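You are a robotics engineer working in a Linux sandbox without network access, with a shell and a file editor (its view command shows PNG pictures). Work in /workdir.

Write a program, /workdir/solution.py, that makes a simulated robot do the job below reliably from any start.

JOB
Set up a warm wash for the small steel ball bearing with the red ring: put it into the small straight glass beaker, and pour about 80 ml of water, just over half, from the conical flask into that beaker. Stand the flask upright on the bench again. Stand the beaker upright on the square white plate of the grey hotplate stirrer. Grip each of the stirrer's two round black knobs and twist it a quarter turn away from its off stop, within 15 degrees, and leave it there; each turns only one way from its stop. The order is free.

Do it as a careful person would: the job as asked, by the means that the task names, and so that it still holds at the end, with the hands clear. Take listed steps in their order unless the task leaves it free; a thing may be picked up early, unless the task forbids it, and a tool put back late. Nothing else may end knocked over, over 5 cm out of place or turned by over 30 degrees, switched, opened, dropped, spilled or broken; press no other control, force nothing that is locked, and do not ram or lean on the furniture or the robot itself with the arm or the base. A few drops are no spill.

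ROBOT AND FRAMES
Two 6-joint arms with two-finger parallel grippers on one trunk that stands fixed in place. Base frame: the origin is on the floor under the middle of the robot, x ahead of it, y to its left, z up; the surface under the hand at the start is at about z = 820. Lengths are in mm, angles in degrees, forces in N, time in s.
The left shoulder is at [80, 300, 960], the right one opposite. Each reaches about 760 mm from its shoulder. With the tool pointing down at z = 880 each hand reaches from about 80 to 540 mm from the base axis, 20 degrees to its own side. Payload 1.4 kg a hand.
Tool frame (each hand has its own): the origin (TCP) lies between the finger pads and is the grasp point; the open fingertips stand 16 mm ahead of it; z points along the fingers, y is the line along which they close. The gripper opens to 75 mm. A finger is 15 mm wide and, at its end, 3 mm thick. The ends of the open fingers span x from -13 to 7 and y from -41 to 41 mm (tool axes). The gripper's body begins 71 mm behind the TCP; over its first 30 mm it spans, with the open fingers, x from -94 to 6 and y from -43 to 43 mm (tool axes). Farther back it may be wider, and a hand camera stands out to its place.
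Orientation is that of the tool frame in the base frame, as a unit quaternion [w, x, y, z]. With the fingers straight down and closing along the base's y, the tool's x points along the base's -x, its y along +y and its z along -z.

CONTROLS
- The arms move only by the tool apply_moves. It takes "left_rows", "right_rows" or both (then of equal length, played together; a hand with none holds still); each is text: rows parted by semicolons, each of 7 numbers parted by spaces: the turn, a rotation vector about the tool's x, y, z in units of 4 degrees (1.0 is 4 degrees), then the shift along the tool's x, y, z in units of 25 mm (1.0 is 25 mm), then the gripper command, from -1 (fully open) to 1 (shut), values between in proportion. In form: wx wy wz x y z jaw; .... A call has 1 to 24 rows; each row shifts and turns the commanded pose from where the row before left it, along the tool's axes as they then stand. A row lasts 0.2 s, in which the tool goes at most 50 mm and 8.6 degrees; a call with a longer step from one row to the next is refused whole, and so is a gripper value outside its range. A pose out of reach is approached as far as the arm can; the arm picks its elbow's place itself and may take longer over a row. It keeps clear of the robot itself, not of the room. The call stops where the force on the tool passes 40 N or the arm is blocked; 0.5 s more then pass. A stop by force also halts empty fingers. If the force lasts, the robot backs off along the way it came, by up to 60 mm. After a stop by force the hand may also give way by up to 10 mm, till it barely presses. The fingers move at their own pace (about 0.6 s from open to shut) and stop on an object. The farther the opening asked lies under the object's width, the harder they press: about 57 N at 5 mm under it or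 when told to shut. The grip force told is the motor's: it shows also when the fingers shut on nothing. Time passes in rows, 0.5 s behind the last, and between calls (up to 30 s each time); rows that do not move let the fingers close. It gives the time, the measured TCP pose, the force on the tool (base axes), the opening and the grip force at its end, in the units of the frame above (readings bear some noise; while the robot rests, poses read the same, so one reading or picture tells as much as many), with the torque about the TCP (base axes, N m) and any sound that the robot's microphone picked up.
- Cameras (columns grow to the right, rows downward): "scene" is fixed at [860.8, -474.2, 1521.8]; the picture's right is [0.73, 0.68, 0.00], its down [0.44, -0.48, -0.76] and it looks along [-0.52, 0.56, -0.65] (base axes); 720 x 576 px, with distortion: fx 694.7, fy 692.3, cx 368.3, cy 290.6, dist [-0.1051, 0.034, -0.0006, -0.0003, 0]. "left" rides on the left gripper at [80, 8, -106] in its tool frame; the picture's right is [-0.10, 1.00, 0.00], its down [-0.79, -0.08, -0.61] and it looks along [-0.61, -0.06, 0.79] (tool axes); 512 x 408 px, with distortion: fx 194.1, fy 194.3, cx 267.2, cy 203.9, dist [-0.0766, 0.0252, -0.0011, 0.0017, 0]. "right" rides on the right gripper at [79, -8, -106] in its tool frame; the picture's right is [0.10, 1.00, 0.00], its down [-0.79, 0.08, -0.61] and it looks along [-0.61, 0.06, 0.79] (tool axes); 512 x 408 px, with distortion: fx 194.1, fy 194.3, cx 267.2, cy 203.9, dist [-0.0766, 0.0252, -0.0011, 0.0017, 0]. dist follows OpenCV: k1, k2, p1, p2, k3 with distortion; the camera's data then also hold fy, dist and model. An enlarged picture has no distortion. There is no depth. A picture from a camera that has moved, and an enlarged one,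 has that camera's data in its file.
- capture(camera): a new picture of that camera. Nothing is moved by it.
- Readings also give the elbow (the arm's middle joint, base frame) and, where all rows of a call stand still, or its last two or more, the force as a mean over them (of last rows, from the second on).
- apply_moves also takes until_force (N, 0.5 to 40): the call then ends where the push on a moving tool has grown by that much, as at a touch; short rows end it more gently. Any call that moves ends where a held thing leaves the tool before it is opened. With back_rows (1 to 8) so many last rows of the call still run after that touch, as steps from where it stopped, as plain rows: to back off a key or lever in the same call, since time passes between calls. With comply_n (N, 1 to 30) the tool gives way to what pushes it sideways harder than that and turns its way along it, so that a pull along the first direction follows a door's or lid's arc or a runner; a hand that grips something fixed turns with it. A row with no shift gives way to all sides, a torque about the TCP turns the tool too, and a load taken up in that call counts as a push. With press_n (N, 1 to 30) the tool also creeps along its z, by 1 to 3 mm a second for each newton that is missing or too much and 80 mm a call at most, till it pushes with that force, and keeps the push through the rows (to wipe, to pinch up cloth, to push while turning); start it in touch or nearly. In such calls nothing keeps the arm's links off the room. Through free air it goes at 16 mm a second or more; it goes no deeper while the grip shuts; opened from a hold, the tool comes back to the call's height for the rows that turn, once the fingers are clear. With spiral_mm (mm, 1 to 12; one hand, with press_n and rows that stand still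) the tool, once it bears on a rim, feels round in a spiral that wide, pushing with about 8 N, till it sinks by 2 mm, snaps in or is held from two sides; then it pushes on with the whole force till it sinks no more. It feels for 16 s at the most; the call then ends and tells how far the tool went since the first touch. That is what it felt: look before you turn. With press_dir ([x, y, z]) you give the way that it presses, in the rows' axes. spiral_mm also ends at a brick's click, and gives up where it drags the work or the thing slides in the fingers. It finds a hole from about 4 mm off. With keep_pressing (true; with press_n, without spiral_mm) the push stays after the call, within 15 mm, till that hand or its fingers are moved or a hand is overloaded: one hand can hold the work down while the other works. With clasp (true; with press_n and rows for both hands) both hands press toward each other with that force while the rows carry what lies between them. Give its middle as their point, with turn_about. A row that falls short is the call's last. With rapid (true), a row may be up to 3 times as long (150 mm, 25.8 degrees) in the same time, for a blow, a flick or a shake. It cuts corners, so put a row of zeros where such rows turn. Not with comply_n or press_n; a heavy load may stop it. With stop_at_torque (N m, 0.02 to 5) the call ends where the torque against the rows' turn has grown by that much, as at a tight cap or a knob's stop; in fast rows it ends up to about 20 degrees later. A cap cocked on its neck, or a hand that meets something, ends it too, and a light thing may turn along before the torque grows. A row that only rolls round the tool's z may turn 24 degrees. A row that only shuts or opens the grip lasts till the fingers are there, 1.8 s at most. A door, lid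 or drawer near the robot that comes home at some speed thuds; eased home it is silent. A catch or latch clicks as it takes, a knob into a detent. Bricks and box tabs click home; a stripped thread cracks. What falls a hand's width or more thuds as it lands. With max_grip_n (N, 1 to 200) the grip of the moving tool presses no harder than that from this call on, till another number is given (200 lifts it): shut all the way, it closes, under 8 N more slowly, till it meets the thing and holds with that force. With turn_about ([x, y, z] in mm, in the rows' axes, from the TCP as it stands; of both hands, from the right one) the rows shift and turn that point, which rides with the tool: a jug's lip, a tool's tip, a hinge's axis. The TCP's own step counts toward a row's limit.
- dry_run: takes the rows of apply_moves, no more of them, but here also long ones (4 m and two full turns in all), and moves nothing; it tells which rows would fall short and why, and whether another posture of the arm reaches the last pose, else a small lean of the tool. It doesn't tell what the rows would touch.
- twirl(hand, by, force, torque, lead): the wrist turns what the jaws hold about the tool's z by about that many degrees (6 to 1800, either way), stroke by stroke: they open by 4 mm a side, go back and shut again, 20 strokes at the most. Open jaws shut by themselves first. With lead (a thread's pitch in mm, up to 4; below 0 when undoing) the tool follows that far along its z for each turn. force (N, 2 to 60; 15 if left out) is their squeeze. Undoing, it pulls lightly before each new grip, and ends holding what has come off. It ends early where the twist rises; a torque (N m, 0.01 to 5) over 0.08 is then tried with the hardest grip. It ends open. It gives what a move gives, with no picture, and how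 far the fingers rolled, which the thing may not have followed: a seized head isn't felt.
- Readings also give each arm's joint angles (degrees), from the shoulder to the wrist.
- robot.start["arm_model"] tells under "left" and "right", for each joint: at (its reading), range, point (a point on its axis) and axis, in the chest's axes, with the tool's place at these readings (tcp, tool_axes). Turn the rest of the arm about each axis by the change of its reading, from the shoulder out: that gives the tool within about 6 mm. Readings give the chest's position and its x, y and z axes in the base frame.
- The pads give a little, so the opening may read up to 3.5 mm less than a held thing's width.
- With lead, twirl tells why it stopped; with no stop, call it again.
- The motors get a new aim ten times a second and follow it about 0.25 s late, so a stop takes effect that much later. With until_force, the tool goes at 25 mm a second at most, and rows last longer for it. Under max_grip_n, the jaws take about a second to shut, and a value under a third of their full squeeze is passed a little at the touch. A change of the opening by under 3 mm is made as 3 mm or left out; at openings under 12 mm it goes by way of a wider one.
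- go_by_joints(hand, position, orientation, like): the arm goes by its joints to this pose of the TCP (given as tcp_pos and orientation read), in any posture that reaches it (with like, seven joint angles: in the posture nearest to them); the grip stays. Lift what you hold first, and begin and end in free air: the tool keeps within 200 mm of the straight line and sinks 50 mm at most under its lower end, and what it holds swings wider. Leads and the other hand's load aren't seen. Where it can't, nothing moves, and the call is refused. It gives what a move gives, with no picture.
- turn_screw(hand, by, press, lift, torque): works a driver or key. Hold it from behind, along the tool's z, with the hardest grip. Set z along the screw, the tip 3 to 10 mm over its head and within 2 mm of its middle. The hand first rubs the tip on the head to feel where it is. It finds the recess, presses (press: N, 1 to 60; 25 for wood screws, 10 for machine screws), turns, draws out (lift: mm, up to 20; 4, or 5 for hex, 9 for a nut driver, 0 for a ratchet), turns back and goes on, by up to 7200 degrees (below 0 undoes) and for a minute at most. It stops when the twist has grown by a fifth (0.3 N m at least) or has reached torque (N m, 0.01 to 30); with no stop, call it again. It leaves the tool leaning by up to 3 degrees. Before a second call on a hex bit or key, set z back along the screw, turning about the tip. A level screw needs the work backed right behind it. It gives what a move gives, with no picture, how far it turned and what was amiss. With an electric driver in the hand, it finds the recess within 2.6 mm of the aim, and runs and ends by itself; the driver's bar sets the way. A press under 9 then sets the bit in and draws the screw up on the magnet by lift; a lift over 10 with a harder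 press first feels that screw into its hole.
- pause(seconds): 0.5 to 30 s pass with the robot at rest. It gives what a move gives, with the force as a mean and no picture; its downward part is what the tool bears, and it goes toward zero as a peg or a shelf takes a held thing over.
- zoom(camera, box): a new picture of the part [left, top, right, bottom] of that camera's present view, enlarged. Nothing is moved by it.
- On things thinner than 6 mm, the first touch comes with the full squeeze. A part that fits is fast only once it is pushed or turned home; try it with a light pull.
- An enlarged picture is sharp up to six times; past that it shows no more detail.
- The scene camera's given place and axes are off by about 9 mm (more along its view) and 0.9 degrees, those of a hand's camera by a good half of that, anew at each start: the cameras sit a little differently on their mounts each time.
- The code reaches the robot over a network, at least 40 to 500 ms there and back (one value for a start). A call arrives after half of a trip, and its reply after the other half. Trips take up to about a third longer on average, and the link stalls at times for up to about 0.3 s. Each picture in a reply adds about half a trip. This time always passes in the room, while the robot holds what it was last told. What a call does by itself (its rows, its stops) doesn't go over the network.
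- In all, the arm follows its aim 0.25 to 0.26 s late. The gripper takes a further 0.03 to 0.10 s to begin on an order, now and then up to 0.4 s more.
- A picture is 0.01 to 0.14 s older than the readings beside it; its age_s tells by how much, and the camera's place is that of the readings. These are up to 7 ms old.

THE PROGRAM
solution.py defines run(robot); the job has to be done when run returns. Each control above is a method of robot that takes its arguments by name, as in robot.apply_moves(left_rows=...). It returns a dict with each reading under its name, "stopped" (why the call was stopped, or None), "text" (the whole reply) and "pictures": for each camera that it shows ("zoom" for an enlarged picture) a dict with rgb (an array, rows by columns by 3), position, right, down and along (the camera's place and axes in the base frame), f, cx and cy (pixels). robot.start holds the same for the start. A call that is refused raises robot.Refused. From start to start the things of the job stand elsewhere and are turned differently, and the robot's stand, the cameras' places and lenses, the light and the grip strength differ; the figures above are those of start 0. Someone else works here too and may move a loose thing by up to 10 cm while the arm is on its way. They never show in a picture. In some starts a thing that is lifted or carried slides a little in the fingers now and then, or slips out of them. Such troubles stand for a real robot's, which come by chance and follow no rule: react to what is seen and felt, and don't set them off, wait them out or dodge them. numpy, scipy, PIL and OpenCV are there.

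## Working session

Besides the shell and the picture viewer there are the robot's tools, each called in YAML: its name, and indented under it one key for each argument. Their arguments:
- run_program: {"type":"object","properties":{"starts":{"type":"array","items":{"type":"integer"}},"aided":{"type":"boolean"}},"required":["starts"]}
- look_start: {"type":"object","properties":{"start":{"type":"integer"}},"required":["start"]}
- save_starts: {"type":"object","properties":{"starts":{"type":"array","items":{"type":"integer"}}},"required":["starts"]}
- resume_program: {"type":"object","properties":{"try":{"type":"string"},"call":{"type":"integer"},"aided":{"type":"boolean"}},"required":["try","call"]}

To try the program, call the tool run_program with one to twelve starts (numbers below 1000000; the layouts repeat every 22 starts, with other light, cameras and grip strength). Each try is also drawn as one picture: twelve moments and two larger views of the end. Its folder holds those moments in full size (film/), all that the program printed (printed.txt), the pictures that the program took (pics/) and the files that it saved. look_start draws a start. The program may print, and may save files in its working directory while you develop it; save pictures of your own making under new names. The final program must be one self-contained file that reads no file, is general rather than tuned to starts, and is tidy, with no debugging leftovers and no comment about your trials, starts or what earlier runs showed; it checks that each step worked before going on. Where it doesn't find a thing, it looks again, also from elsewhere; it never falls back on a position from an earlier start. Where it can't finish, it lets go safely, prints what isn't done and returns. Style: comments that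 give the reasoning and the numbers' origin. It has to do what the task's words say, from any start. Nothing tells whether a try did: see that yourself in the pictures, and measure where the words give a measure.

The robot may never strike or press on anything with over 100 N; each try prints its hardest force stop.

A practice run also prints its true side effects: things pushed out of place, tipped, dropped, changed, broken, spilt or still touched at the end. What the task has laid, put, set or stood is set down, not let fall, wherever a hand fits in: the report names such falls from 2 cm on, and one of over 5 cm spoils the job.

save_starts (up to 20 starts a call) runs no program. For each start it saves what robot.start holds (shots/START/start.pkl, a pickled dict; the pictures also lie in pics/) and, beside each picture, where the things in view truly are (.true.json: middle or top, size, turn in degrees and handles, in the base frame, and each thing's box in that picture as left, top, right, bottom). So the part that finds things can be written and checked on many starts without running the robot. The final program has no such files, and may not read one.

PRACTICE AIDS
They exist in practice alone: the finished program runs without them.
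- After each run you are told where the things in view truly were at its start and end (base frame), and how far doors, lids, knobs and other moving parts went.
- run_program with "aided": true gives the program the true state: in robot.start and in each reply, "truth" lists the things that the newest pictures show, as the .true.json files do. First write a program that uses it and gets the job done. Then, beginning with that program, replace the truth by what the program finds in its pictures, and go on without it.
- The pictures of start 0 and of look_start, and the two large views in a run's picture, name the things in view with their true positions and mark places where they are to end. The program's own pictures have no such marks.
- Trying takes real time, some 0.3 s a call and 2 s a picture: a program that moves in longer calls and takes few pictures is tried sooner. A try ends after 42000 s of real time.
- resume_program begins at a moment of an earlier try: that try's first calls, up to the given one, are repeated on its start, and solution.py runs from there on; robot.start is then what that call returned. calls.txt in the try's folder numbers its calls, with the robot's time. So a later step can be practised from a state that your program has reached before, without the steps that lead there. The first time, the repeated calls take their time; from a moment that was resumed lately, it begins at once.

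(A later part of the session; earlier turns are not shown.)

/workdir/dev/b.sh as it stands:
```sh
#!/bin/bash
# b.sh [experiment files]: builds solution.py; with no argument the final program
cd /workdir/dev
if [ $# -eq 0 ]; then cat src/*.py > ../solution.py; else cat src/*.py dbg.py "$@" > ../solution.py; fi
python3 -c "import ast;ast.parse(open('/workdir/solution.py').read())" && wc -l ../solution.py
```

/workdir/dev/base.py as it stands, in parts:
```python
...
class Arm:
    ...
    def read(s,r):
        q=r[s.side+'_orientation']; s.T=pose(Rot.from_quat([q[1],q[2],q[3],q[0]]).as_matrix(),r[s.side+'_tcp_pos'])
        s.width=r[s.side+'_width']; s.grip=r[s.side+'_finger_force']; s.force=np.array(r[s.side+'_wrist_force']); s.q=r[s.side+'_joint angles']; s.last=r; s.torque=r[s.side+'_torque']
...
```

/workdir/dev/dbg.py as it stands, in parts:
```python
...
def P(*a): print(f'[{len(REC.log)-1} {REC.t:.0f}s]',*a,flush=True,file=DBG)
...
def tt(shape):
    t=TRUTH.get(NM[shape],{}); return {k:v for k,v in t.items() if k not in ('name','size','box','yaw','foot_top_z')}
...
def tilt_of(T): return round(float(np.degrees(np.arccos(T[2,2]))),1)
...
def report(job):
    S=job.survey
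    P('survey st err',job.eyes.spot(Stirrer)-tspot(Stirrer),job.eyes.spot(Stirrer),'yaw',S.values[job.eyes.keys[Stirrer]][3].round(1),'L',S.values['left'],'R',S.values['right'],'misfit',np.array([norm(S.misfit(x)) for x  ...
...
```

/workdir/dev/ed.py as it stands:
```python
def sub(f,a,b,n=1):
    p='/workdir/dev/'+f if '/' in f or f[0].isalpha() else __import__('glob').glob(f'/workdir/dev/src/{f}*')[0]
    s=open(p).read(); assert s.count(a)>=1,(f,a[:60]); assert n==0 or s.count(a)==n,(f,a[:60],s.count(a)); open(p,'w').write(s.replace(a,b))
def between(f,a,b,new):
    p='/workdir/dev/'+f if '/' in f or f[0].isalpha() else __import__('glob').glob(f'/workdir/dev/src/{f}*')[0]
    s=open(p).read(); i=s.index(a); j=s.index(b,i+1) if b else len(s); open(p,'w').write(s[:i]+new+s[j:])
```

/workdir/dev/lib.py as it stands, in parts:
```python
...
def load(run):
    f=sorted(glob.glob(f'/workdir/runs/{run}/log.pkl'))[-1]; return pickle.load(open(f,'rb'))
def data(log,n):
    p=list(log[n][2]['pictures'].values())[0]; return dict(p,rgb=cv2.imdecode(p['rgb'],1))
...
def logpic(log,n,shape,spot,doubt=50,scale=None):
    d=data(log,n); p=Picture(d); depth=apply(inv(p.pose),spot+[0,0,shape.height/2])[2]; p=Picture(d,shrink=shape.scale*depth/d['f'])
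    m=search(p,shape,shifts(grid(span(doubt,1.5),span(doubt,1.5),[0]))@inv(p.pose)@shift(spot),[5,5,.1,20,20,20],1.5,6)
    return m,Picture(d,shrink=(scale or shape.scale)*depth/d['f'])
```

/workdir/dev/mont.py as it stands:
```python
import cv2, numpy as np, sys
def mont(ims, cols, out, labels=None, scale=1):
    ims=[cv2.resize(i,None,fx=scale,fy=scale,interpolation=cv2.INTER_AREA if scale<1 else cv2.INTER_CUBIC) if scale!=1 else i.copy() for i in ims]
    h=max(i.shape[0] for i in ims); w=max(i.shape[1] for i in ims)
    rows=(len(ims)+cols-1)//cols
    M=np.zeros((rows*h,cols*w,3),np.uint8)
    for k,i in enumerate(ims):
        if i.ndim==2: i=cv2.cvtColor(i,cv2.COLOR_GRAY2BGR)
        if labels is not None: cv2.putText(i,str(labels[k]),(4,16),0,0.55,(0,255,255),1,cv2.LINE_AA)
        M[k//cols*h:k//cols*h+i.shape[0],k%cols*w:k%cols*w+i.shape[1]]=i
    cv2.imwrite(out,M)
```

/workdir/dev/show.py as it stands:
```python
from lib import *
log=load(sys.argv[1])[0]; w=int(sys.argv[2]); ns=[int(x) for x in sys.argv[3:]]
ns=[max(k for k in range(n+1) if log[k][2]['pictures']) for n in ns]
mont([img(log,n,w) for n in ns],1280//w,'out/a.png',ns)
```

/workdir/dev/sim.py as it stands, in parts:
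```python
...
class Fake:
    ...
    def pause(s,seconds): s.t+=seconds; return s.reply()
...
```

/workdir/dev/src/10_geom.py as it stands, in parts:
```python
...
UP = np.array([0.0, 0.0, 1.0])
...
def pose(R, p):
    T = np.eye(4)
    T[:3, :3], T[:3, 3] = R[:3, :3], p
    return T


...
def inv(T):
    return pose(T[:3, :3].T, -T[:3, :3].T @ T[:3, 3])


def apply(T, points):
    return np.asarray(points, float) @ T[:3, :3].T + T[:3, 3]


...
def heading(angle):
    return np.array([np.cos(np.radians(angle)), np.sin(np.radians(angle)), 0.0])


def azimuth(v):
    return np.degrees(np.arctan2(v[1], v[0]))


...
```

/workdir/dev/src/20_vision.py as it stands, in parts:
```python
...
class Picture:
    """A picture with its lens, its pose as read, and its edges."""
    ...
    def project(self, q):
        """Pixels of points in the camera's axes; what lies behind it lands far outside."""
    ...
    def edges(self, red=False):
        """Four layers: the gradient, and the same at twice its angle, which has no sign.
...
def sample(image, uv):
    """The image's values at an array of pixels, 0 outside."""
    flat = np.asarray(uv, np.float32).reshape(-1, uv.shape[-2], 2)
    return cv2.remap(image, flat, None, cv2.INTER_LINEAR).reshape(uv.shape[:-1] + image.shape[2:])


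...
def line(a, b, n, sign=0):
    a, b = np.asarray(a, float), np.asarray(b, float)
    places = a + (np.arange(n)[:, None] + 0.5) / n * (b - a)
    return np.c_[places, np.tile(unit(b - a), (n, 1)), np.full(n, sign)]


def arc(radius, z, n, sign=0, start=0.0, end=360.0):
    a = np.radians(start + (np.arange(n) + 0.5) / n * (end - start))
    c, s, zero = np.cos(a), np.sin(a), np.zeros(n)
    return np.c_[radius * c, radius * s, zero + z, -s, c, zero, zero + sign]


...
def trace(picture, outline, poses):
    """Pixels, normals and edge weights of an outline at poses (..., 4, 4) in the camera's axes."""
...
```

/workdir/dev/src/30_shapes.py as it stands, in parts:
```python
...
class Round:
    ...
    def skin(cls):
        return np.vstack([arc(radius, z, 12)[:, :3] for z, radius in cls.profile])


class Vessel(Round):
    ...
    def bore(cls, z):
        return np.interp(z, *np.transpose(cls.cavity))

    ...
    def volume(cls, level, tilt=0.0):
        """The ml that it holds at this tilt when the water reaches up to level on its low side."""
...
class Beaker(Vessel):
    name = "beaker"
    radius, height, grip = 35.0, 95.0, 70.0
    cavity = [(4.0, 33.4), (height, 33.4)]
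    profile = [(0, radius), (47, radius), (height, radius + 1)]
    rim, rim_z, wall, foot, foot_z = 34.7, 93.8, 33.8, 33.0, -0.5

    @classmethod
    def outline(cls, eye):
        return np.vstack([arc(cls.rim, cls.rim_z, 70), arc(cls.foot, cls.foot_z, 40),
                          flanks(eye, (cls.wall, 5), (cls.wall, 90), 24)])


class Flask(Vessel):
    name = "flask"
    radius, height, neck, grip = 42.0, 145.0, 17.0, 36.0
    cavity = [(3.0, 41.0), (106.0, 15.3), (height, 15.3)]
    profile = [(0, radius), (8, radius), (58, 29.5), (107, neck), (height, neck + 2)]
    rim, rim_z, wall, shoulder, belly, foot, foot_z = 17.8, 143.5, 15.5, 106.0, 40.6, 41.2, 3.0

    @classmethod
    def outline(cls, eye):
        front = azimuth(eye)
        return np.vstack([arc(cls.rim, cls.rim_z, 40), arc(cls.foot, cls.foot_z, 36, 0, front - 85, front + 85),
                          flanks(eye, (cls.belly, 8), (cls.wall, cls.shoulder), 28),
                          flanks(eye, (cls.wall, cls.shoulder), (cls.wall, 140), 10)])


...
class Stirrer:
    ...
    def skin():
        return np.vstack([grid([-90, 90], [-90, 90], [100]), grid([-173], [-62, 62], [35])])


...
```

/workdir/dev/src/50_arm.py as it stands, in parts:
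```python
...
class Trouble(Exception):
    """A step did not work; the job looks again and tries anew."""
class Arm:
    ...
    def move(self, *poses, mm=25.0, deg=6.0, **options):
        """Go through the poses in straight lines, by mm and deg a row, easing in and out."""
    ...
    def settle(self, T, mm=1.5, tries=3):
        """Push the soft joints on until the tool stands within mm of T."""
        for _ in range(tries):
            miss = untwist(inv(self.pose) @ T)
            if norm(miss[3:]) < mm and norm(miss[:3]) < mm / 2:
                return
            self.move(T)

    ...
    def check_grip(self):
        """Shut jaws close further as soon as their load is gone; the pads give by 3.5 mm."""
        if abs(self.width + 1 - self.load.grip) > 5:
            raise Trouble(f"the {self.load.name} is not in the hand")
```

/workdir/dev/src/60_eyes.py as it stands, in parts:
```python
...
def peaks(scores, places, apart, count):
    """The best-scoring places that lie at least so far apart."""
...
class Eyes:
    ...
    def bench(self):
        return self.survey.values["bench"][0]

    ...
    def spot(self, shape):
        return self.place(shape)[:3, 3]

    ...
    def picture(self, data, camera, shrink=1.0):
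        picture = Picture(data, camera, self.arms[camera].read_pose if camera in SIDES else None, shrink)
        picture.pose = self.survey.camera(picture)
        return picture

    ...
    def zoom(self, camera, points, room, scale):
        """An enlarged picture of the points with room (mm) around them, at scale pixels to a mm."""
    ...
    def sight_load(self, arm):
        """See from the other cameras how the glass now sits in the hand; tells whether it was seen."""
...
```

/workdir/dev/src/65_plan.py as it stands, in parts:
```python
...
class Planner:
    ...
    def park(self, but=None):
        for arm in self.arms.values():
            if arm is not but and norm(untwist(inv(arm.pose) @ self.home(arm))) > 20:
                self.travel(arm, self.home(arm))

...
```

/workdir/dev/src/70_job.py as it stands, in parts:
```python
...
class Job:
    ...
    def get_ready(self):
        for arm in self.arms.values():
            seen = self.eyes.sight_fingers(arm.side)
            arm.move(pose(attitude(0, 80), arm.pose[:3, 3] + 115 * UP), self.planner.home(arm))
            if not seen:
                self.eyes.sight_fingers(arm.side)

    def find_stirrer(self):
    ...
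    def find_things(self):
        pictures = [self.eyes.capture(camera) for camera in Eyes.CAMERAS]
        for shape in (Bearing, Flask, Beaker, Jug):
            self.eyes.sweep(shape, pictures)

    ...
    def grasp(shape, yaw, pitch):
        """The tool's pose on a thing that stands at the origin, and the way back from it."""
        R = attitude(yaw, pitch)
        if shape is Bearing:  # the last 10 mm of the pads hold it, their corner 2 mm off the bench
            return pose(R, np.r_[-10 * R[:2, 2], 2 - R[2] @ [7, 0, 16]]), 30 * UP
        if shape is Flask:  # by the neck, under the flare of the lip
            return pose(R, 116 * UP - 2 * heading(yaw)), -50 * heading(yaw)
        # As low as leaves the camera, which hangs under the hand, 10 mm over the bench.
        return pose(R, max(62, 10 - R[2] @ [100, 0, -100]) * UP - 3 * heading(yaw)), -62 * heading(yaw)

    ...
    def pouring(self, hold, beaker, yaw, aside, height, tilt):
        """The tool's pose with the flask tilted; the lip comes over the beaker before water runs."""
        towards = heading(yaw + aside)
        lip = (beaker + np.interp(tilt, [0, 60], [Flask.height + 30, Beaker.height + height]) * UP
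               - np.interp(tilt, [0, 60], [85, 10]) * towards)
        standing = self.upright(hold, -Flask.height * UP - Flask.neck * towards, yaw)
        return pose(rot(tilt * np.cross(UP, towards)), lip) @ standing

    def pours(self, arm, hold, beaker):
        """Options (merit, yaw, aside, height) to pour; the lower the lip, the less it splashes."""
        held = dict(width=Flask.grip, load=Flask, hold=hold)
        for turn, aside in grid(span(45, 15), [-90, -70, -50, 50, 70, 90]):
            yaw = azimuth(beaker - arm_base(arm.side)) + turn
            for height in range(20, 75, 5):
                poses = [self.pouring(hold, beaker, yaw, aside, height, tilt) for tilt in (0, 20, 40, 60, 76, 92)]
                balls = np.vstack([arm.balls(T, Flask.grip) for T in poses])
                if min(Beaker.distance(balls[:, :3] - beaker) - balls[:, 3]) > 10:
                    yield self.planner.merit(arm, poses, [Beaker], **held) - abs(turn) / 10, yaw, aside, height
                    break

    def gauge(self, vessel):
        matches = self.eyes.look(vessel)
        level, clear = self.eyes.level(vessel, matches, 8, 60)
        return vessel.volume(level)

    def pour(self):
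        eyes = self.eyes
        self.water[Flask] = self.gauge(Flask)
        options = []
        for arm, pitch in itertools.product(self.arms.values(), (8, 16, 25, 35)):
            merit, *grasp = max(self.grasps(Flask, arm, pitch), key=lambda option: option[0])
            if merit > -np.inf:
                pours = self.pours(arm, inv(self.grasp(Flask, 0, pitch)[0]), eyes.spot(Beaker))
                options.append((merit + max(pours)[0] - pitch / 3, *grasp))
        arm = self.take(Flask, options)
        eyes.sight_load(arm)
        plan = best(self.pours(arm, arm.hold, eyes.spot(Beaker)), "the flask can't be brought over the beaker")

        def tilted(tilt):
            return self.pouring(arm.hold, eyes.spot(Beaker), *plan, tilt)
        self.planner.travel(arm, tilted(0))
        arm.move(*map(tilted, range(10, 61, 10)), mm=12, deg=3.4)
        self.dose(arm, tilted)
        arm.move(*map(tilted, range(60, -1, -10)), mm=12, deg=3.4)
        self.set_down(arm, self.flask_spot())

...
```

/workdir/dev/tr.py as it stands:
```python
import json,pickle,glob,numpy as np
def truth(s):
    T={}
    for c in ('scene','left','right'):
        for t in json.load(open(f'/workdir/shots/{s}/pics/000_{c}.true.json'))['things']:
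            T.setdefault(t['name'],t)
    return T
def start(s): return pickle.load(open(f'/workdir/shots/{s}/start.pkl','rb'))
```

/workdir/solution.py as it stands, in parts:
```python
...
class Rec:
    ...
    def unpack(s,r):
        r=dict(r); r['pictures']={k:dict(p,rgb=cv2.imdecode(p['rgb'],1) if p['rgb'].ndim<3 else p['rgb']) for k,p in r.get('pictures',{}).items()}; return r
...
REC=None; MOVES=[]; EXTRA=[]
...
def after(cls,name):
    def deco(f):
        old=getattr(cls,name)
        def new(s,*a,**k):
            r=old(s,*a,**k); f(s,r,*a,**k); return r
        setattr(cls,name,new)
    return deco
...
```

View /workdir/runs/011_start9/film.png

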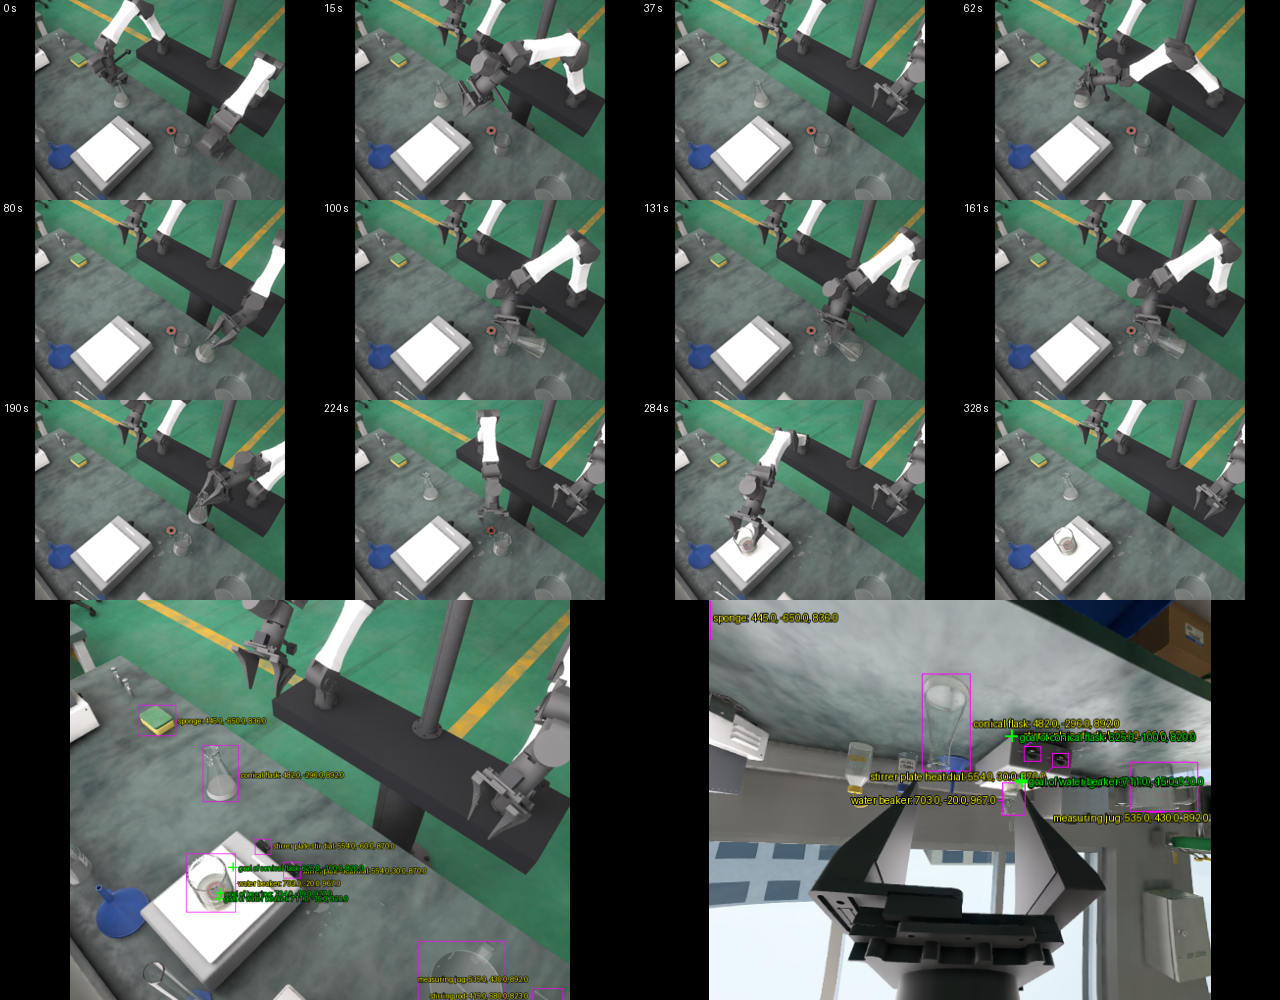

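```bash
cd /workdir/dev; python3 show.py 011_start9 426 55 58 60 65 68 70 75 85 86 107 108 109; ls ../runs/011_start9/film; grep -o '"name": "[^"]*bench[^"]*"' ../shots/9/pics/*.true.json | sort | uniq -c
```

```text
00_0s.png
01_15s.png
02_37s.png
03_62s.png
04_80s.png
05_100s.png
06_131s.png
07_161s.png
08_190s.png
09_224s.png
10_284s.png
11_328s.png
```

View /workdir/dev/out/a.png

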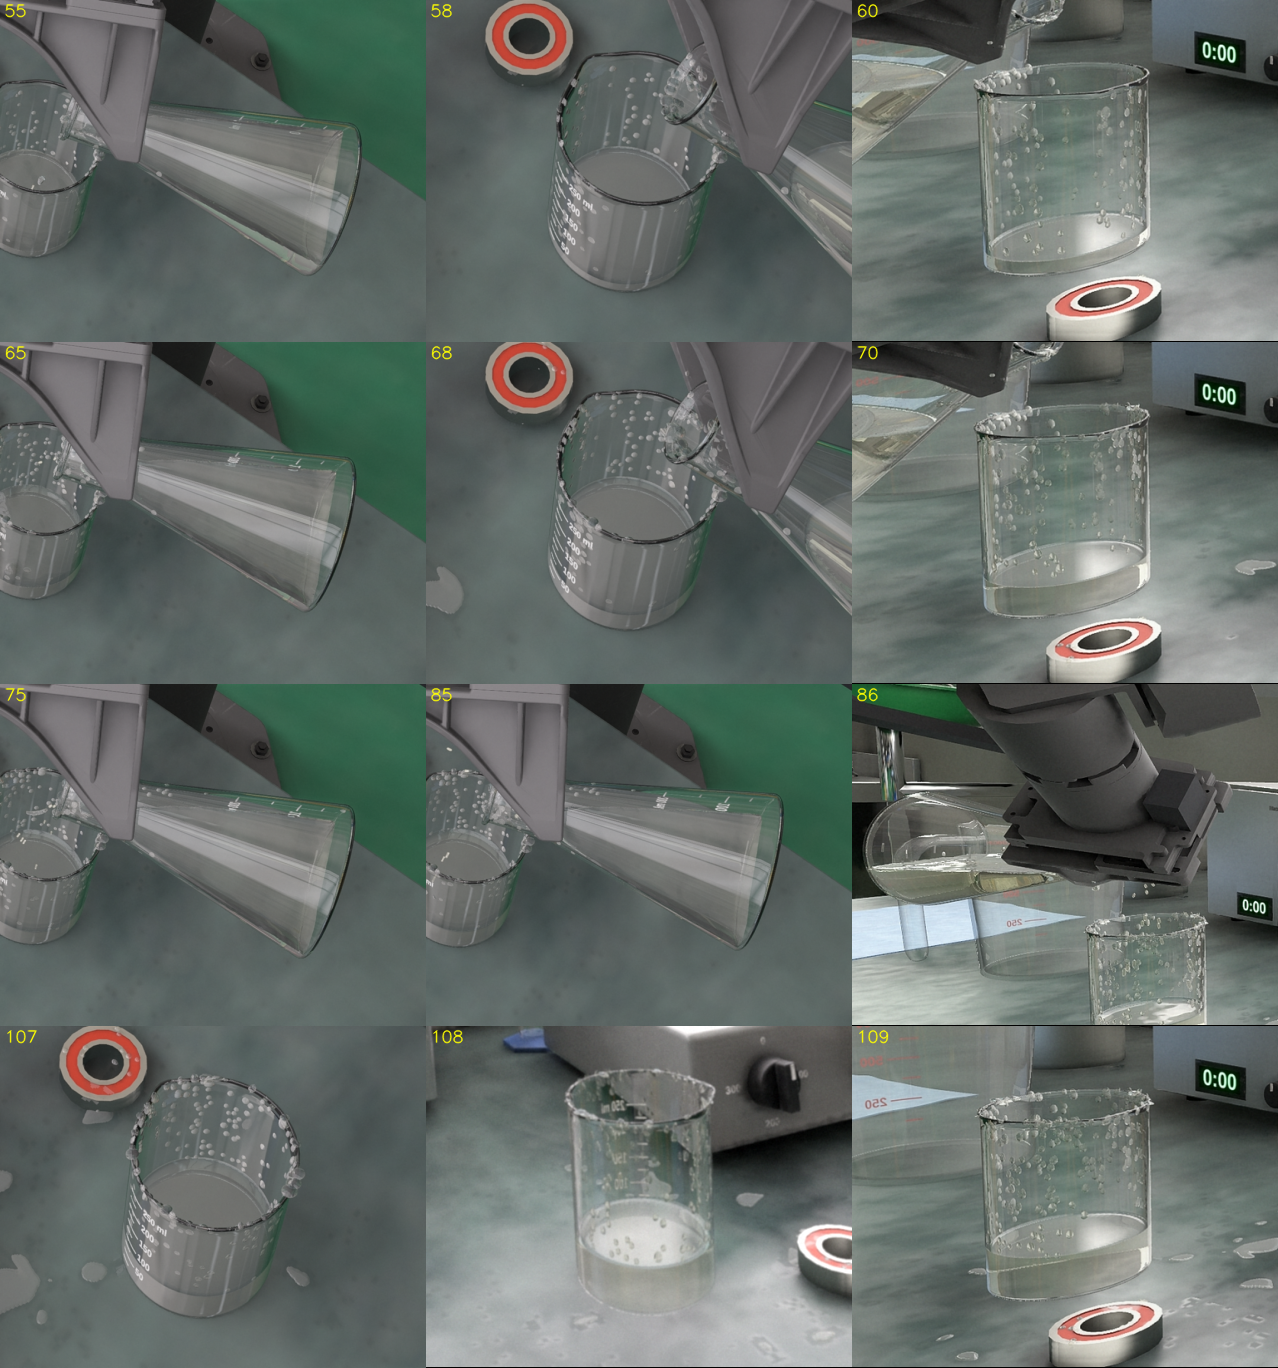

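```bash
cd /workdir/dev && python3 - <<'E'
from ed import *
sub('70',"""        if shape is Flask:  # by the neck, under the flare of the lip
            return pose(R, 116 * UP - 2 * heading(yaw)), -50 * heading(yaw)
        # As low as leaves the camera, which hangs under the hand, 10 mm over the bench.
        return pose(R, max(62, 10 - R[2] @ [100, 0, -100]) * UP - 3 * heading(yaw)), -62 * heading(yaw)""",
"""        # No lower than leaves the camera, which hangs under the hand, 10 mm over the bench.
        return pose(R, max(shape.grip_z, 10 - R[2] @ [100, 0, -100]) * UP - 3 * heading(yaw)), -62 * heading(yaw)""")
sub('30',"radius, height, grip = 35.0, 95.0, 70.0","radius, height, grip, grip_z = 35.0, 95.0, 70.0, 62.0")
sub('30',"radius, height, neck, grip = 42.0, 145.0, 17.0, 36.0","radius, height, neck, grip, grip_z = 42.0, 145.0, 17.0, 51.0, 80.0")
sub('70',"for height in range(20, 75, 5):","for height in range(14, 75, 5):")
sub('70',"""np.interp(tilt, [0, 60], [Flask.height + 30, Beaker.height + height]) * UP
               - np.interp(tilt, [0, 60], [85, 10]) * towards)""","""np.interp(tilt, [0, 60, 76], [Flask.height + 30, Beaker.height + height + 12, Beaker.height + height]) * UP
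               - np.interp(tilt, [0, 60, 76], [85, 20, 14]) * towards)""")
sub('70',"(8, 16, 25, 35)","(16, 25, 35)")
sub('50',"> 5:\n            raise Trouble(f\"the {self.load.name} is not in the hand\")","> 18:\n            raise Trouble(f\"the {self.load.name} is not in the hand\")")
E
cat > e9.py <<'E'
RESUME=('/workdir/runs/011_start9/log.pkl',36)
def peek(job,cams=('left',)):
    E=job.eyes
    for c in cams: E.zoom(c,E.spot(Beaker)+np.vstack([Beaker.skin(),[0,0,130]]),15,3); P('peek',c)
def dose(job,arm,tilted):
    E=job.eyes; E.sight_load(arm); V0=job.water[Flask]
    arm.move(*map(tilted,(65,70,74)),deg=1.5); arm.settle(tilted(74),2); peek(job,('left','scene'))
    for t in np.arange(76,91,2.):
        arm.move(tilted(t),deg=.5); P('tilt',t,tilt_of(arm.pose@arm.hold),arm.pose[:3,3]-tilted(t)[:3,3],tt(Flask)); peek(job)
    for k in range(3): job.robot.pause(seconds=2); peek(job)
    arm.move(*map(tilted,np.linspace(t,60,7)),deg=2); job.robot.pause(seconds=3)
    v=job.gauge(Beaker); P('model',V0-Flask.volume(145,t)); job.water[Beaker]=v; job.water[Flask]=V0-v; arm.weight=(90+V0-v)*.0098
Job.dose=dose
_g=Job.grasps
Job.grasps=lambda s,shape,arm,pitch:[(m-(50 if arm.side=='left' else 0),*r) for m,*r in _g(s,shape,arm,pitch)]
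def main(robot):
    job=Job(robot); job.get_ready(); job.find_stirrer(); job.find_things(); report(job)
    job.pour(); job.planner.park(); job.gauge(Flask); job.gauge(Beaker); job.eyes.zoom('scene',job.eyes.spot(Beaker)+Beaker.skin(),100,2)
E
./b.sh e9.py; sed -n 34,40p ../runs/011_start9/calls.txt | cut -c1-150
```

```text
1393 ../solution.py
34 47.5 s zoom
35 47.8 s zoom
36 48.0 s zoom
37 55.9 s apply_moves
38 56.1 s zoom
39 56.4 s zoom
40 58.6 s apply_moves
```

resume_program:
  try: "011_start9"
  call: 36
  aided: true

```text
start 9: the program ran to its end; ended at 166 s after 66 calls; force stops 0; side effects: none; picture: runs/012_start9/film.png
truly, at the start (base frame, mm): bearing middle [442.0, 85.0, 826.0], turned -41.0 degrees; water beaker middle [482.0, 172.0, 867.0], turned 75.0 degrees; conical flask middle [477.0, -216.0, 892.0], turned -98.0 degrees; plate top [711.0, -15.0, 920.0], turned -90.0 degrees; stirrer plate heat dial middle [554.0, 30.0, 870.0], turned to 270.0 degrees (shut 270.0, open 0.0); stirrer plate stir dial middle [554.0, -60.0, 870.0], turned to 0.0 degrees (shut 0.0, open 180.0); measuring jug middle [535.0, 430.0, 892.0], turned 180.0 degrees; sponge middle [445.0, -650.0, 836.0]; stirring rod middle [415.0, 680.0, 823.0], turned -90.0 degrees; stirrer plate middle [695.0, -15.0, 870.0], turned -90.0 degrees; blue wipe middle [548.0, 698.0, 821.0], its own corners [[646.0, 823.0, 821.0], [430.0, 798.0, 821.0], [454.0, 579.0, 821.0], [670.0, 605.0, 821.0]], 100% lying open; ultrasonic bath middle [827.0, 350.0, 910.0], turned -90.0 degrees; bath lid middle [827.0, 350.0, 1016.0], turned -90.0 degrees
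truly, at the end (base frame, mm): bearing middle [442.0, 85.0, 826.0], turned -41.0 degrees; water beaker middle [482.0, 172.0, 867.0], turned 75.0 degrees; conical flask middle [475.0, -297.0, 892.0], turned -110.0 degrees; wet bench top top [625.0, -100.0, 820.0], turned -90.0 degrees; plate top [711.0, -15.0, 920.0], turned -90.0 degrees; stirrer plate heat dial middle [554.0, 30.0, 870.0], turned to 270.0 degrees (shut 270.0, open 0.0); stirrer plate stir dial middle [554.0, -60.0, 870.0], turned to 0.0 degrees (shut 0.0, open 180.0); measuring jug middle [535.0, 430.0, 892.0], turned 180.0 degrees; sponge middle [445.0, -650.0, 836.0]; stirring rod middle [415.0, 680.0, 823.0], turned -90.0 degrees
truly, parts that move: stirrer plate heat dial turns from 270 (shut) to 0 (open) degrees: 270 at the start, 270 to 270 on the way, 270 at the end; stirrer plate stir dial turns from 0 (shut) to 180 (open) degrees: 0 at the start, 0 to 0 on the way, 0 at the end; ultrasonic bath power button slides from 0 (shut) to 2 (open) mm: -0 at the start, -0 to -0 on the way, -0 at the end; ultrasonic bath timer knob turns from 0 (shut) to 270 (open) degrees: 0 at the start, 0 to 0 on the way, 0 at the end
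```

```bash
cd /workdir; tail -n +22 runs/012*/dbg.txt | cut -c1-240; cat runs/012*/printed.txt
```

```text
[40 66s]  sight flask [ 479.3 -215.5  819.8] [('s', 0.78, 1.0, [0.9, 1.6, 2.1]), ('l', 0.72, 1.0, [-2.8, 5.1, 0.4]), ('r', 0.64, 0.91, [-2.2, 0.2, 1.8])]
[40 66s]  look flask [ 478.7 -214.8  819.8] err [ 1.7  1.2 -0.2]
[42 69s]  sight flask [ 478.7 -214.8  819.8] [('r', 0.69, 1.0, [-1.4, -0.6, -0.8])]
[42 69s]  look flask [ 476.3 -215.7  819.8] err [-0.7  0.3 -0.2]
[44 73s]  jaws right 0 -> 49.6 tcp [ 474.1 -216.7  900.1] yaw/pitch 11 25 F [-1.7 -0.1 -0.4]
[45 75s] took flask 49.6 [ 473.2 -216.2  915.1] {'centre': [473.0, -216.0, 914.0], 'tilt': 1} lag [0.  1.3 1.5 2.5 0.2 0.1] sag [0.  0.8 0.7 2.8 0.  0. ]
[47 75s]  load flask True [('s', 0.81), ('l', 0.75)] [-0.3 -1.6  0.6  5.7 -4.2  2.1] mid [ 473.7 -220.3  909.1] 1.3 (was 0.5 ) {'centre': [473.0, -216.0, 914.0], 'tilt': 1}
[52 91s]  load flask True [('s', 0.7), ('l', 0.61)] [ 0.3  1.2 -0.7  5.3  0.4  0.3] mid [409.5 235.6 946.6] 58.8 (was 59.5 ) {'centre': [412.0, 236.0, 947.0], 'tilt': 59}
[56 98s] peek left
[57 98s] peek scene
[58 101s] tilt 76.0 75.7 [0.6 0.1 1.5] {'centre': [420.0, 232.0, 959.0], 'tilt': 76}
[59 101s] peek left
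[60 103s] tilt 78.0 77.8 [ 0.4  0.2 -2.1] {'centre': [420.0, 232.0, 958.0], 'tilt': 78}
[61 103s] peek left
[62 106s] tilt 80.0 79.8 [-0.2  0.   0.5] {'centre': [419.0, 232.0, 963.0], 'tilt': 80}
[63 106s] peek left
[64 108s] tilt 82.0 81.8 [-0.2 -0.1  0.1] {'centre': [420.0, 232.0, 965.0], 'tilt': 82}
[65 108s] peek left
[66 110s] tilt 84.0 84.1 [-0.3 -0.2 -1.1] {'centre': [420.0, 232.0, 966.0], 'tilt': 84}
[67 110s] peek left
[68 113s] tilt 86.0 85.8 [-0.2 -0.4  0.8] {'centre': [420.0, 231.0, 971.0], 'tilt': 86}
[69 113s] peek left
[70 115s] tilt 88.0 87.9 [-0.3  0.3  1.3] {'centre': [421.0, 232.0, 974.0], 'tilt': 88}
[71 115s] peek left
[72 118s] tilt 90.0 90.0 [-0.1 -0.2  1.2] {'centre': [421.0, 231.0, 976.0], 'tilt': 90}
[73 118s] peek left
[75 120s] peek left
[77 123s] peek left
[79 126s] peek left
[84 134s]  sight beaker [481.8 173.9 819.8] [('s', 0.49, 0.99, [0.3, 1.1, -0.5]), ('l', 0.26, 0.72, [6.2, -2.8, -4.1]), ('r', 0.42, 0.78, [10.0, 8.2, 2.4])]
[84 134s]  look beaker [488.2 180.6 820.1] err [6.2 8.6 0.1]
[84 134s]  level beaker [26.0, 0.37] ml 77.1 [('s', 26.25, 0.32), ('r', 26.0, 0.42)]
[84 134s] model 96.37026788474384
[89 150s]  load flask True [('s', 0.66), ('l', 0.74)] [ 0.2  0.7 -0.4 -6.3  8.9  1.2] mid [ 475.9 -286.   913.3] 1.6 (was 0.9 ) {'centre': [474.0, -289.0, 915.0], 'tilt': 1}
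[93 159s]  jaws right 75.0 -> 75.1 tcp [ 472.4 -300.5  905. ] yaw/pitch 1 25 F [-0.1  0.7  0.6]
[94 161s] set down [ 475.4 -294.5  820. ] {'centre': [475.0, -297.0, 892.0], 'tilt': 0} {'centre': [482.0, 172.0, 867.0], 'tilt': 0}
[98 164s]  sight flask [ 475.9 -295.7  820. ] [('s', 0.66, 1.0, [3.4, 1.0, 1.7]), ('l', 0.73, 1.0, [-0.9, 6.5, 1.5]), ('r', 0.74, 1.0, [2.0, -2.5, 1.7])]
[98 164s]  look flask [ 479.  -297.4  820. ] err [ 4.  -0.4 -0. ]
[98 164s]  level flask [15.75, 0.56] ml 62.2 [('s', 15.25, 0.59), ('l', 15.75, 0.62), ('r', 16.5, 0.56)]
[101 164s]  sight beaker [488.3 180.6 820.1] [('s', 0.58, 1.0, [-3.7, -4.2, 2.4]), ('l', 0.55, 1.0, [-7.5, -7.0, 2.2]), ('r', 0.63, 1.0, [-8.2, -8.0, 0.3])]
[101 164s]  look beaker [481.9 173.7 820.1] err [-0.1  1.7  0.1]
[101 164s]  level beaker [26.5, 0.44] ml 78.9 [('s', 24.5, 0.34), ('l', 26.75, 0.63), ('r', 26.75, 0.44)]
[102 164s] cpu 25 miss [1.8 3.1 5.2]
```

```bash
cd /workdir/dev; python3 show.py 012_start9 320 56 57 59 61 63 65 67 69 71 73 75 77 79 82 100 102; ls -la --time-style=full-iso ../runs/012_start9/pics | awk '{print $7,$9}' | grep png | cut -c1-8,19- | tr '\n' ' '
```

```text
00:00:00 044_zoom.png 00:00:00 047_zoom.png 00:00:00 048_zoom.png 00:00:00 049_zoom.png 00:00:00 051_zoom.png 00:00:00 056_zoom.png 00:00:00 057_zoom.png 00:00:00 064_zoom.png 00:00:00 065_zoom.png 00:00:00 070_zoom.png 00:00:00 071_zoom.png 00:00:00 073_zoom.png 00:00:00 076_zoom.png 00:00:00 078_zoom.png 00:00:00 080_zoom.png 00:00:00 083_zoom.png 00:00:00 085_zoom.png 00:00:00 087_zoom.png 00:00:00 090_zoom.png 00:00:00 092_zoom.png 00:00:00 094_zoom.png 00:00:00 097_zoom.png 00:00:00 101_zoom.png 00:00:00 102_zoom.png 00:00:00 103_zoom.png 00:00:00 108_zoom.png 00:00:00 109_zoom.png 00:00:00 118_zoom.png 00:00:00 119_zoom.png 00:00:00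 120_zoom.png 00:00:00 121_zoom.png 00:00:00 122_zoom.png 00:00:00 123_zoom.png 00:00:00 124_zoom.png 
```

View /workdir/dev/out/a.png

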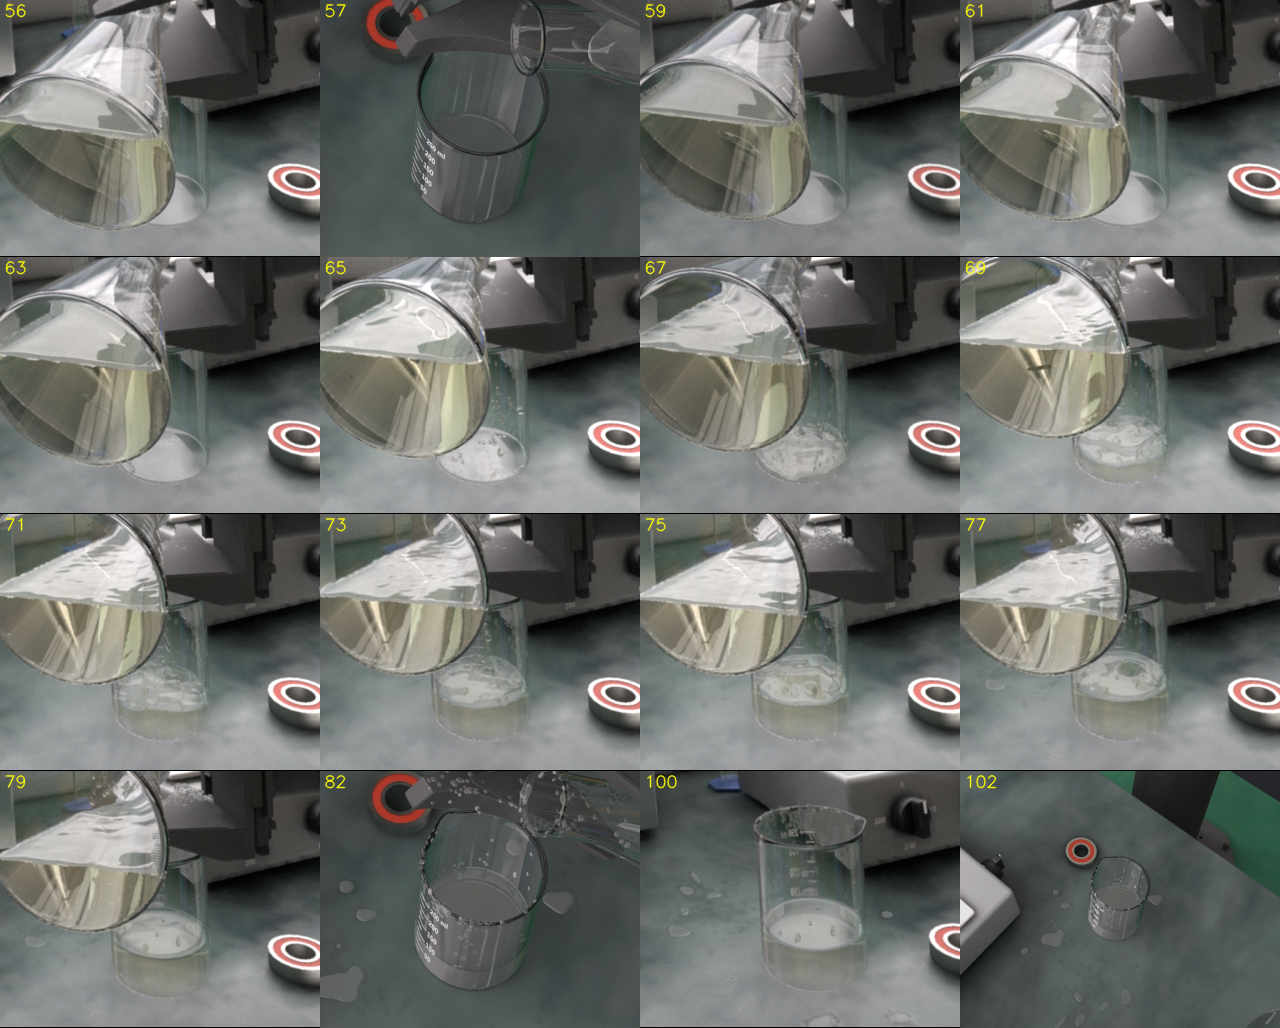

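```bash
cd /workdir/dev && cat > t16.py <<'E'
from lib import *
log=load('012_start9')[0]
m,p=logpic(log,100,Beaker,np.array([482,172,820.]),60); W=m.pose; print(m.score)
def prof(p,T,v=Beaker,lo=4,hi=45):
    hs=np.arange(lo,hi,.25); front=azimuth(inv(T)[:3,3]); rings=np.vstack([arc(v.bore(z),z,40,0,front-70,front+70) for z in hs])
    uv,_,w=trace(p,rings,T); return hs,np.minimum((sample(p.edges(),uv)*w).sum(1),.8).reshape(-1,40).mean(1)
for n in (63,65,67,69,71,73,75,77,79,100):
    d=data(log,n); p=Picture(d,shrink=m.picture.f[0]/d['f']); hs,v=prof(p,inv(p.pose)@W)
    print(n,log[n][2]['t'],[(float(h[0]),round(float(np.interp(h[0],hs,v)),2)) for h in peaks(v,hs[:,None],2,3)],round(Beaker.volume(hs[v.argmax()]+1e-6),1))
# unrolled wall for the graduation
ims=[]
for run,n in (('012_start9',57),('012_start9',99)):
    m,p=logpic(log,n,Beaker,np.array([482,172,820.]),30,8); T=inv(p.pose)@m.pose; fr=azimuth(inv(T)[:3,3]); print(m.score)
    zs=np.arange(100,-5,-.2); pts=np.array([arc(35,z,400,0,fr-80,fr+80)[:,:3] for z in zs]); im=sample(p.rgb[...,::-1].copy(),p.project(apply(T,pts)))
    for z in range(0,100,5): y=int((100-z)*5); cv2.line(im,(150,y),(160,y),(0,0,255)); cv2.putText(im,str(z),(162,y+4),0,.4,(0,0,255))
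    ims.append(im)
mont(ims,2,'out/a.png')
E
python3 t16.py
```

```text
0.5881510157056308Traceback (most recent call last):
  File "/workdir/dev/t16.py", line 9, in <module>
    print(n,log[n][2]['t'],[(float(h[0]),round(float(np.interp(h[0],hs,v)),2)) for h in peaks(v,hs[:,None],2,3)],round(Beaker.volume(hs[v.argmax()]+1e-6),1))
            ~~~~~~~~~^^^^^
KeyError: 't'
```

View /workdir/dev/out/a.png

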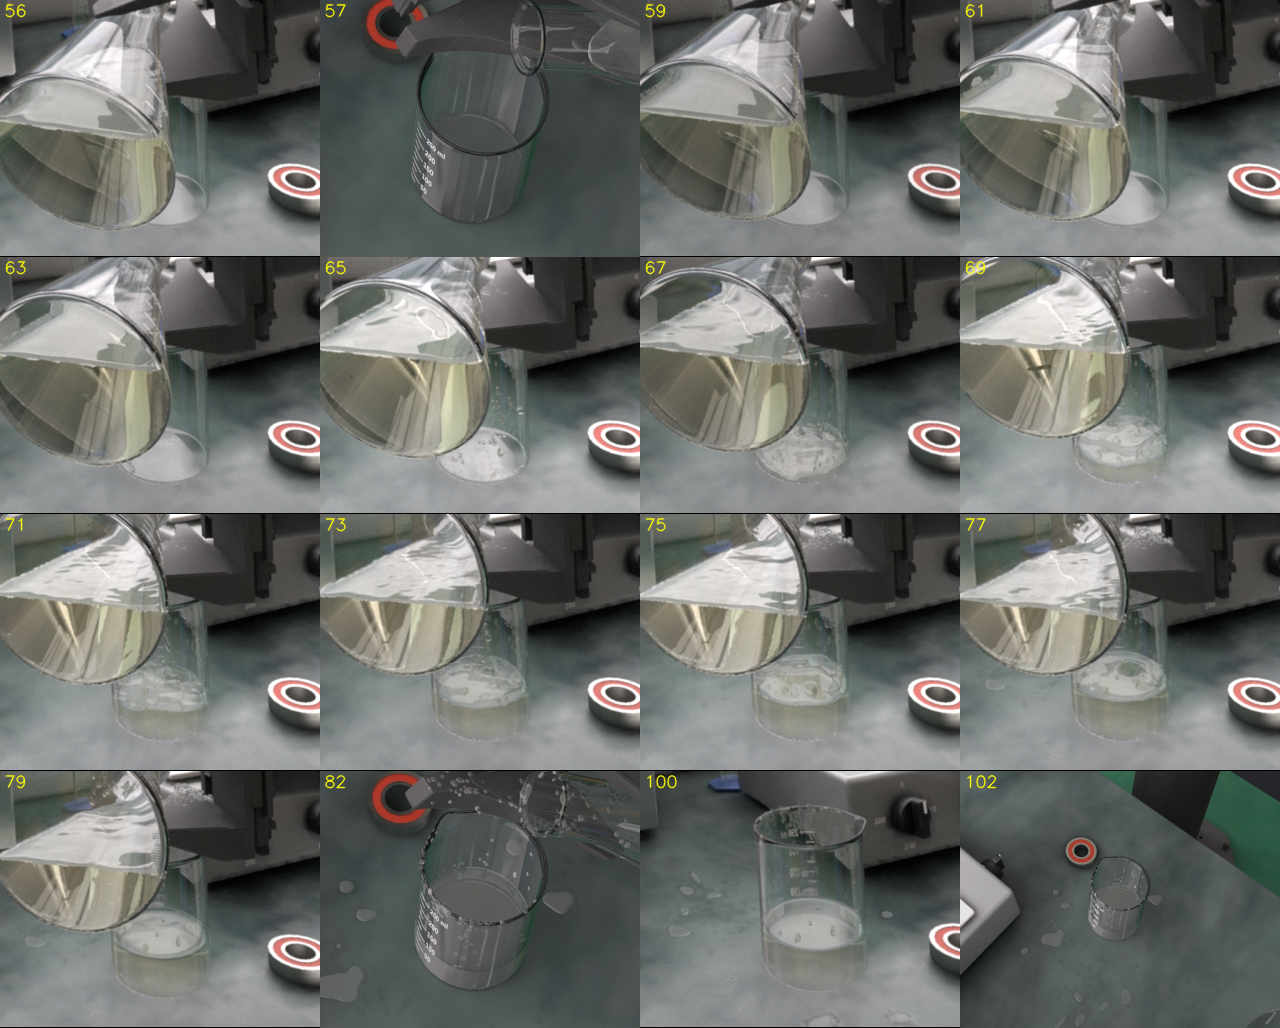

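```bash
cd /workdir/dev && sed -i "s/log\[n\]\[2\]\['t'\]/log[n-1][2].get('t')/" t16.py && python3 t16.py
```

```text
0.5881510157056308
63 105.5 [(44.75, 0.03), (33.25, 0.01), (31.25, 0.0)] 142.8
65 108.0 [(44.5, 0.01), (33.25, 0.0), (25.0, 0.0)] 141.9
67 110.5 [(32.0, 0.01), (44.75, 0.01), (34.0, 0.01)] 98.1
69 112.8 [(44.75, 0.03), (30.75, 0.0), (25.0, 0.0)] 142.8
71 115.2 [(44.75, 0.01), (34.75, 0.0), (32.0, 0.0)] 142.8
73 117.5 [(33.5, 0.01), (31.5, 0.0), (44.75, 0.0)] 103.4
75 120.4 [(44.75, 0.01), (33.25, 0.0), (29.25, 0.0)] 142.8
77 123.2 [(44.75, 0.01), (33.5, 0.0), (31.5, 0.0)] 142.8
79 126.1 [(44.75, 0.01), (34.5, 0.0), (25.0, 0.0)] 142.8
100 None [(44.75, 0.02), (32.75, 0.01), (34.75, 0.01)] 142.8
0.6711015202355578
0.5864437510364441
```

```bash
cd /workdir/dev && mkdir -p builds && cp ../solution.py builds/012.py && cat > t16.py <<'E'
exec(open('builds/012.py').read())
from mont import mont
RESUME=('/workdir/runs/012_start9/log.pkl',200)
PICS={}; LOOK=[]
@after(Eyes,'zoom')
def _(s,r,*a): PICS[len(REC.log)-1]=r
@after(Eyes,'look')
def _(s,r,*a,**k): LOOK.append(r)
run(None)
W=LOOK[-1][1].pose; f=LOOK[-1][1].picture.f[0]
def pic(n,f):
    d=REC.unpack(REC.log[n][2])['pictures']['zoom']; p=Picture(d,shrink=f/d['f']); p.pose=PICS[n].pose; return p
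def prof(p,T,v=Beaker,lo=4.1,hi=45):
    hs=np.arange(lo,hi,.25); front=azimuth(inv(T)[:3,3]); rings=np.vstack([arc(v.bore(z),z,40,0,front-70,front+70) for z in hs])
    uv,_,w=trace(p,rings,T); return hs,np.minimum((sample(p.edges(),uv)*w).sum(1),.8).reshape(-1,40).mean(1)
for n in (63,65,67,69,71,73,75,77,79,100):
    p=pic(n,f); hs,v=prof(p,inv(p.pose)@W)
    print(n,REC.log[n-1][2].get('t'),[(round(float(h[0]),1),round(float(np.interp(h[0],hs,v)),2)) for h in peaks(v,hs[:,None],2,3)],round(Beaker.volume(hs[v.argmax()]+1e-6),1))
ims=[]
for n,m in zip((99,100),LOOK[-1]):
    p=pic(n,1e9); T=m.T; fr=azimuth(inv(T)[:3,3])+(180 if n==100 else 0)
    zs=np.arange(100,-5,-.2); pts=np.array([arc(35,z,400,0,fr-80,fr+80)[:,:3] for z in zs]); im=sample(p.rgb[...,::-1].copy(),p.project(apply(T,pts)))
    for z in range(0,100,5): y=int((100-z)*5); cv2.line(im,(150,y),(160,y),(0,0,255)); cv2.putText(im,str(z),(162,y+4),0,.4,(0,0,255))
    ims.append(im)
mont(ims,2,'out/a.png')
E
python3 t16.py
```

```text
63 105.5 [(31.4, -0.03), (33.4, -0.05), (4.6, -0.06)] 95.9
65 108.0 [(34.1, -0.01), (36.4, -0.01), (38.4, -0.01)] 105.5
67 110.5 [(4.3, 0.31), (6.3, 0.13), (24.1, 0.11)] 1.2
69 112.8 [(11.8, 0.44), (9.8, 0.27), (13.8, 0.26)] 27.5
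71 115.2 [(15.8, 0.25), (13.8, 0.2), (17.9, 0.2)] 41.5
73 117.5 [(22.4, 0.44), (28.6, 0.24), (24.4, 0.21)] 64.3
75 120.4 [(23.4, 0.45), (25.4, 0.33), (21.4, 0.23)] 67.8
77 123.2 [(26.4, 0.52), (30.6, 0.29), (24.4, 0.19)] 78.3
79 126.1 [(26.6, 0.67), (23.9, 0.29), (30.1, 0.26)] 79.2
100 None [(26.9, 0.63), (24.9, 0.27), (28.9, 0.17)] 80.1
```

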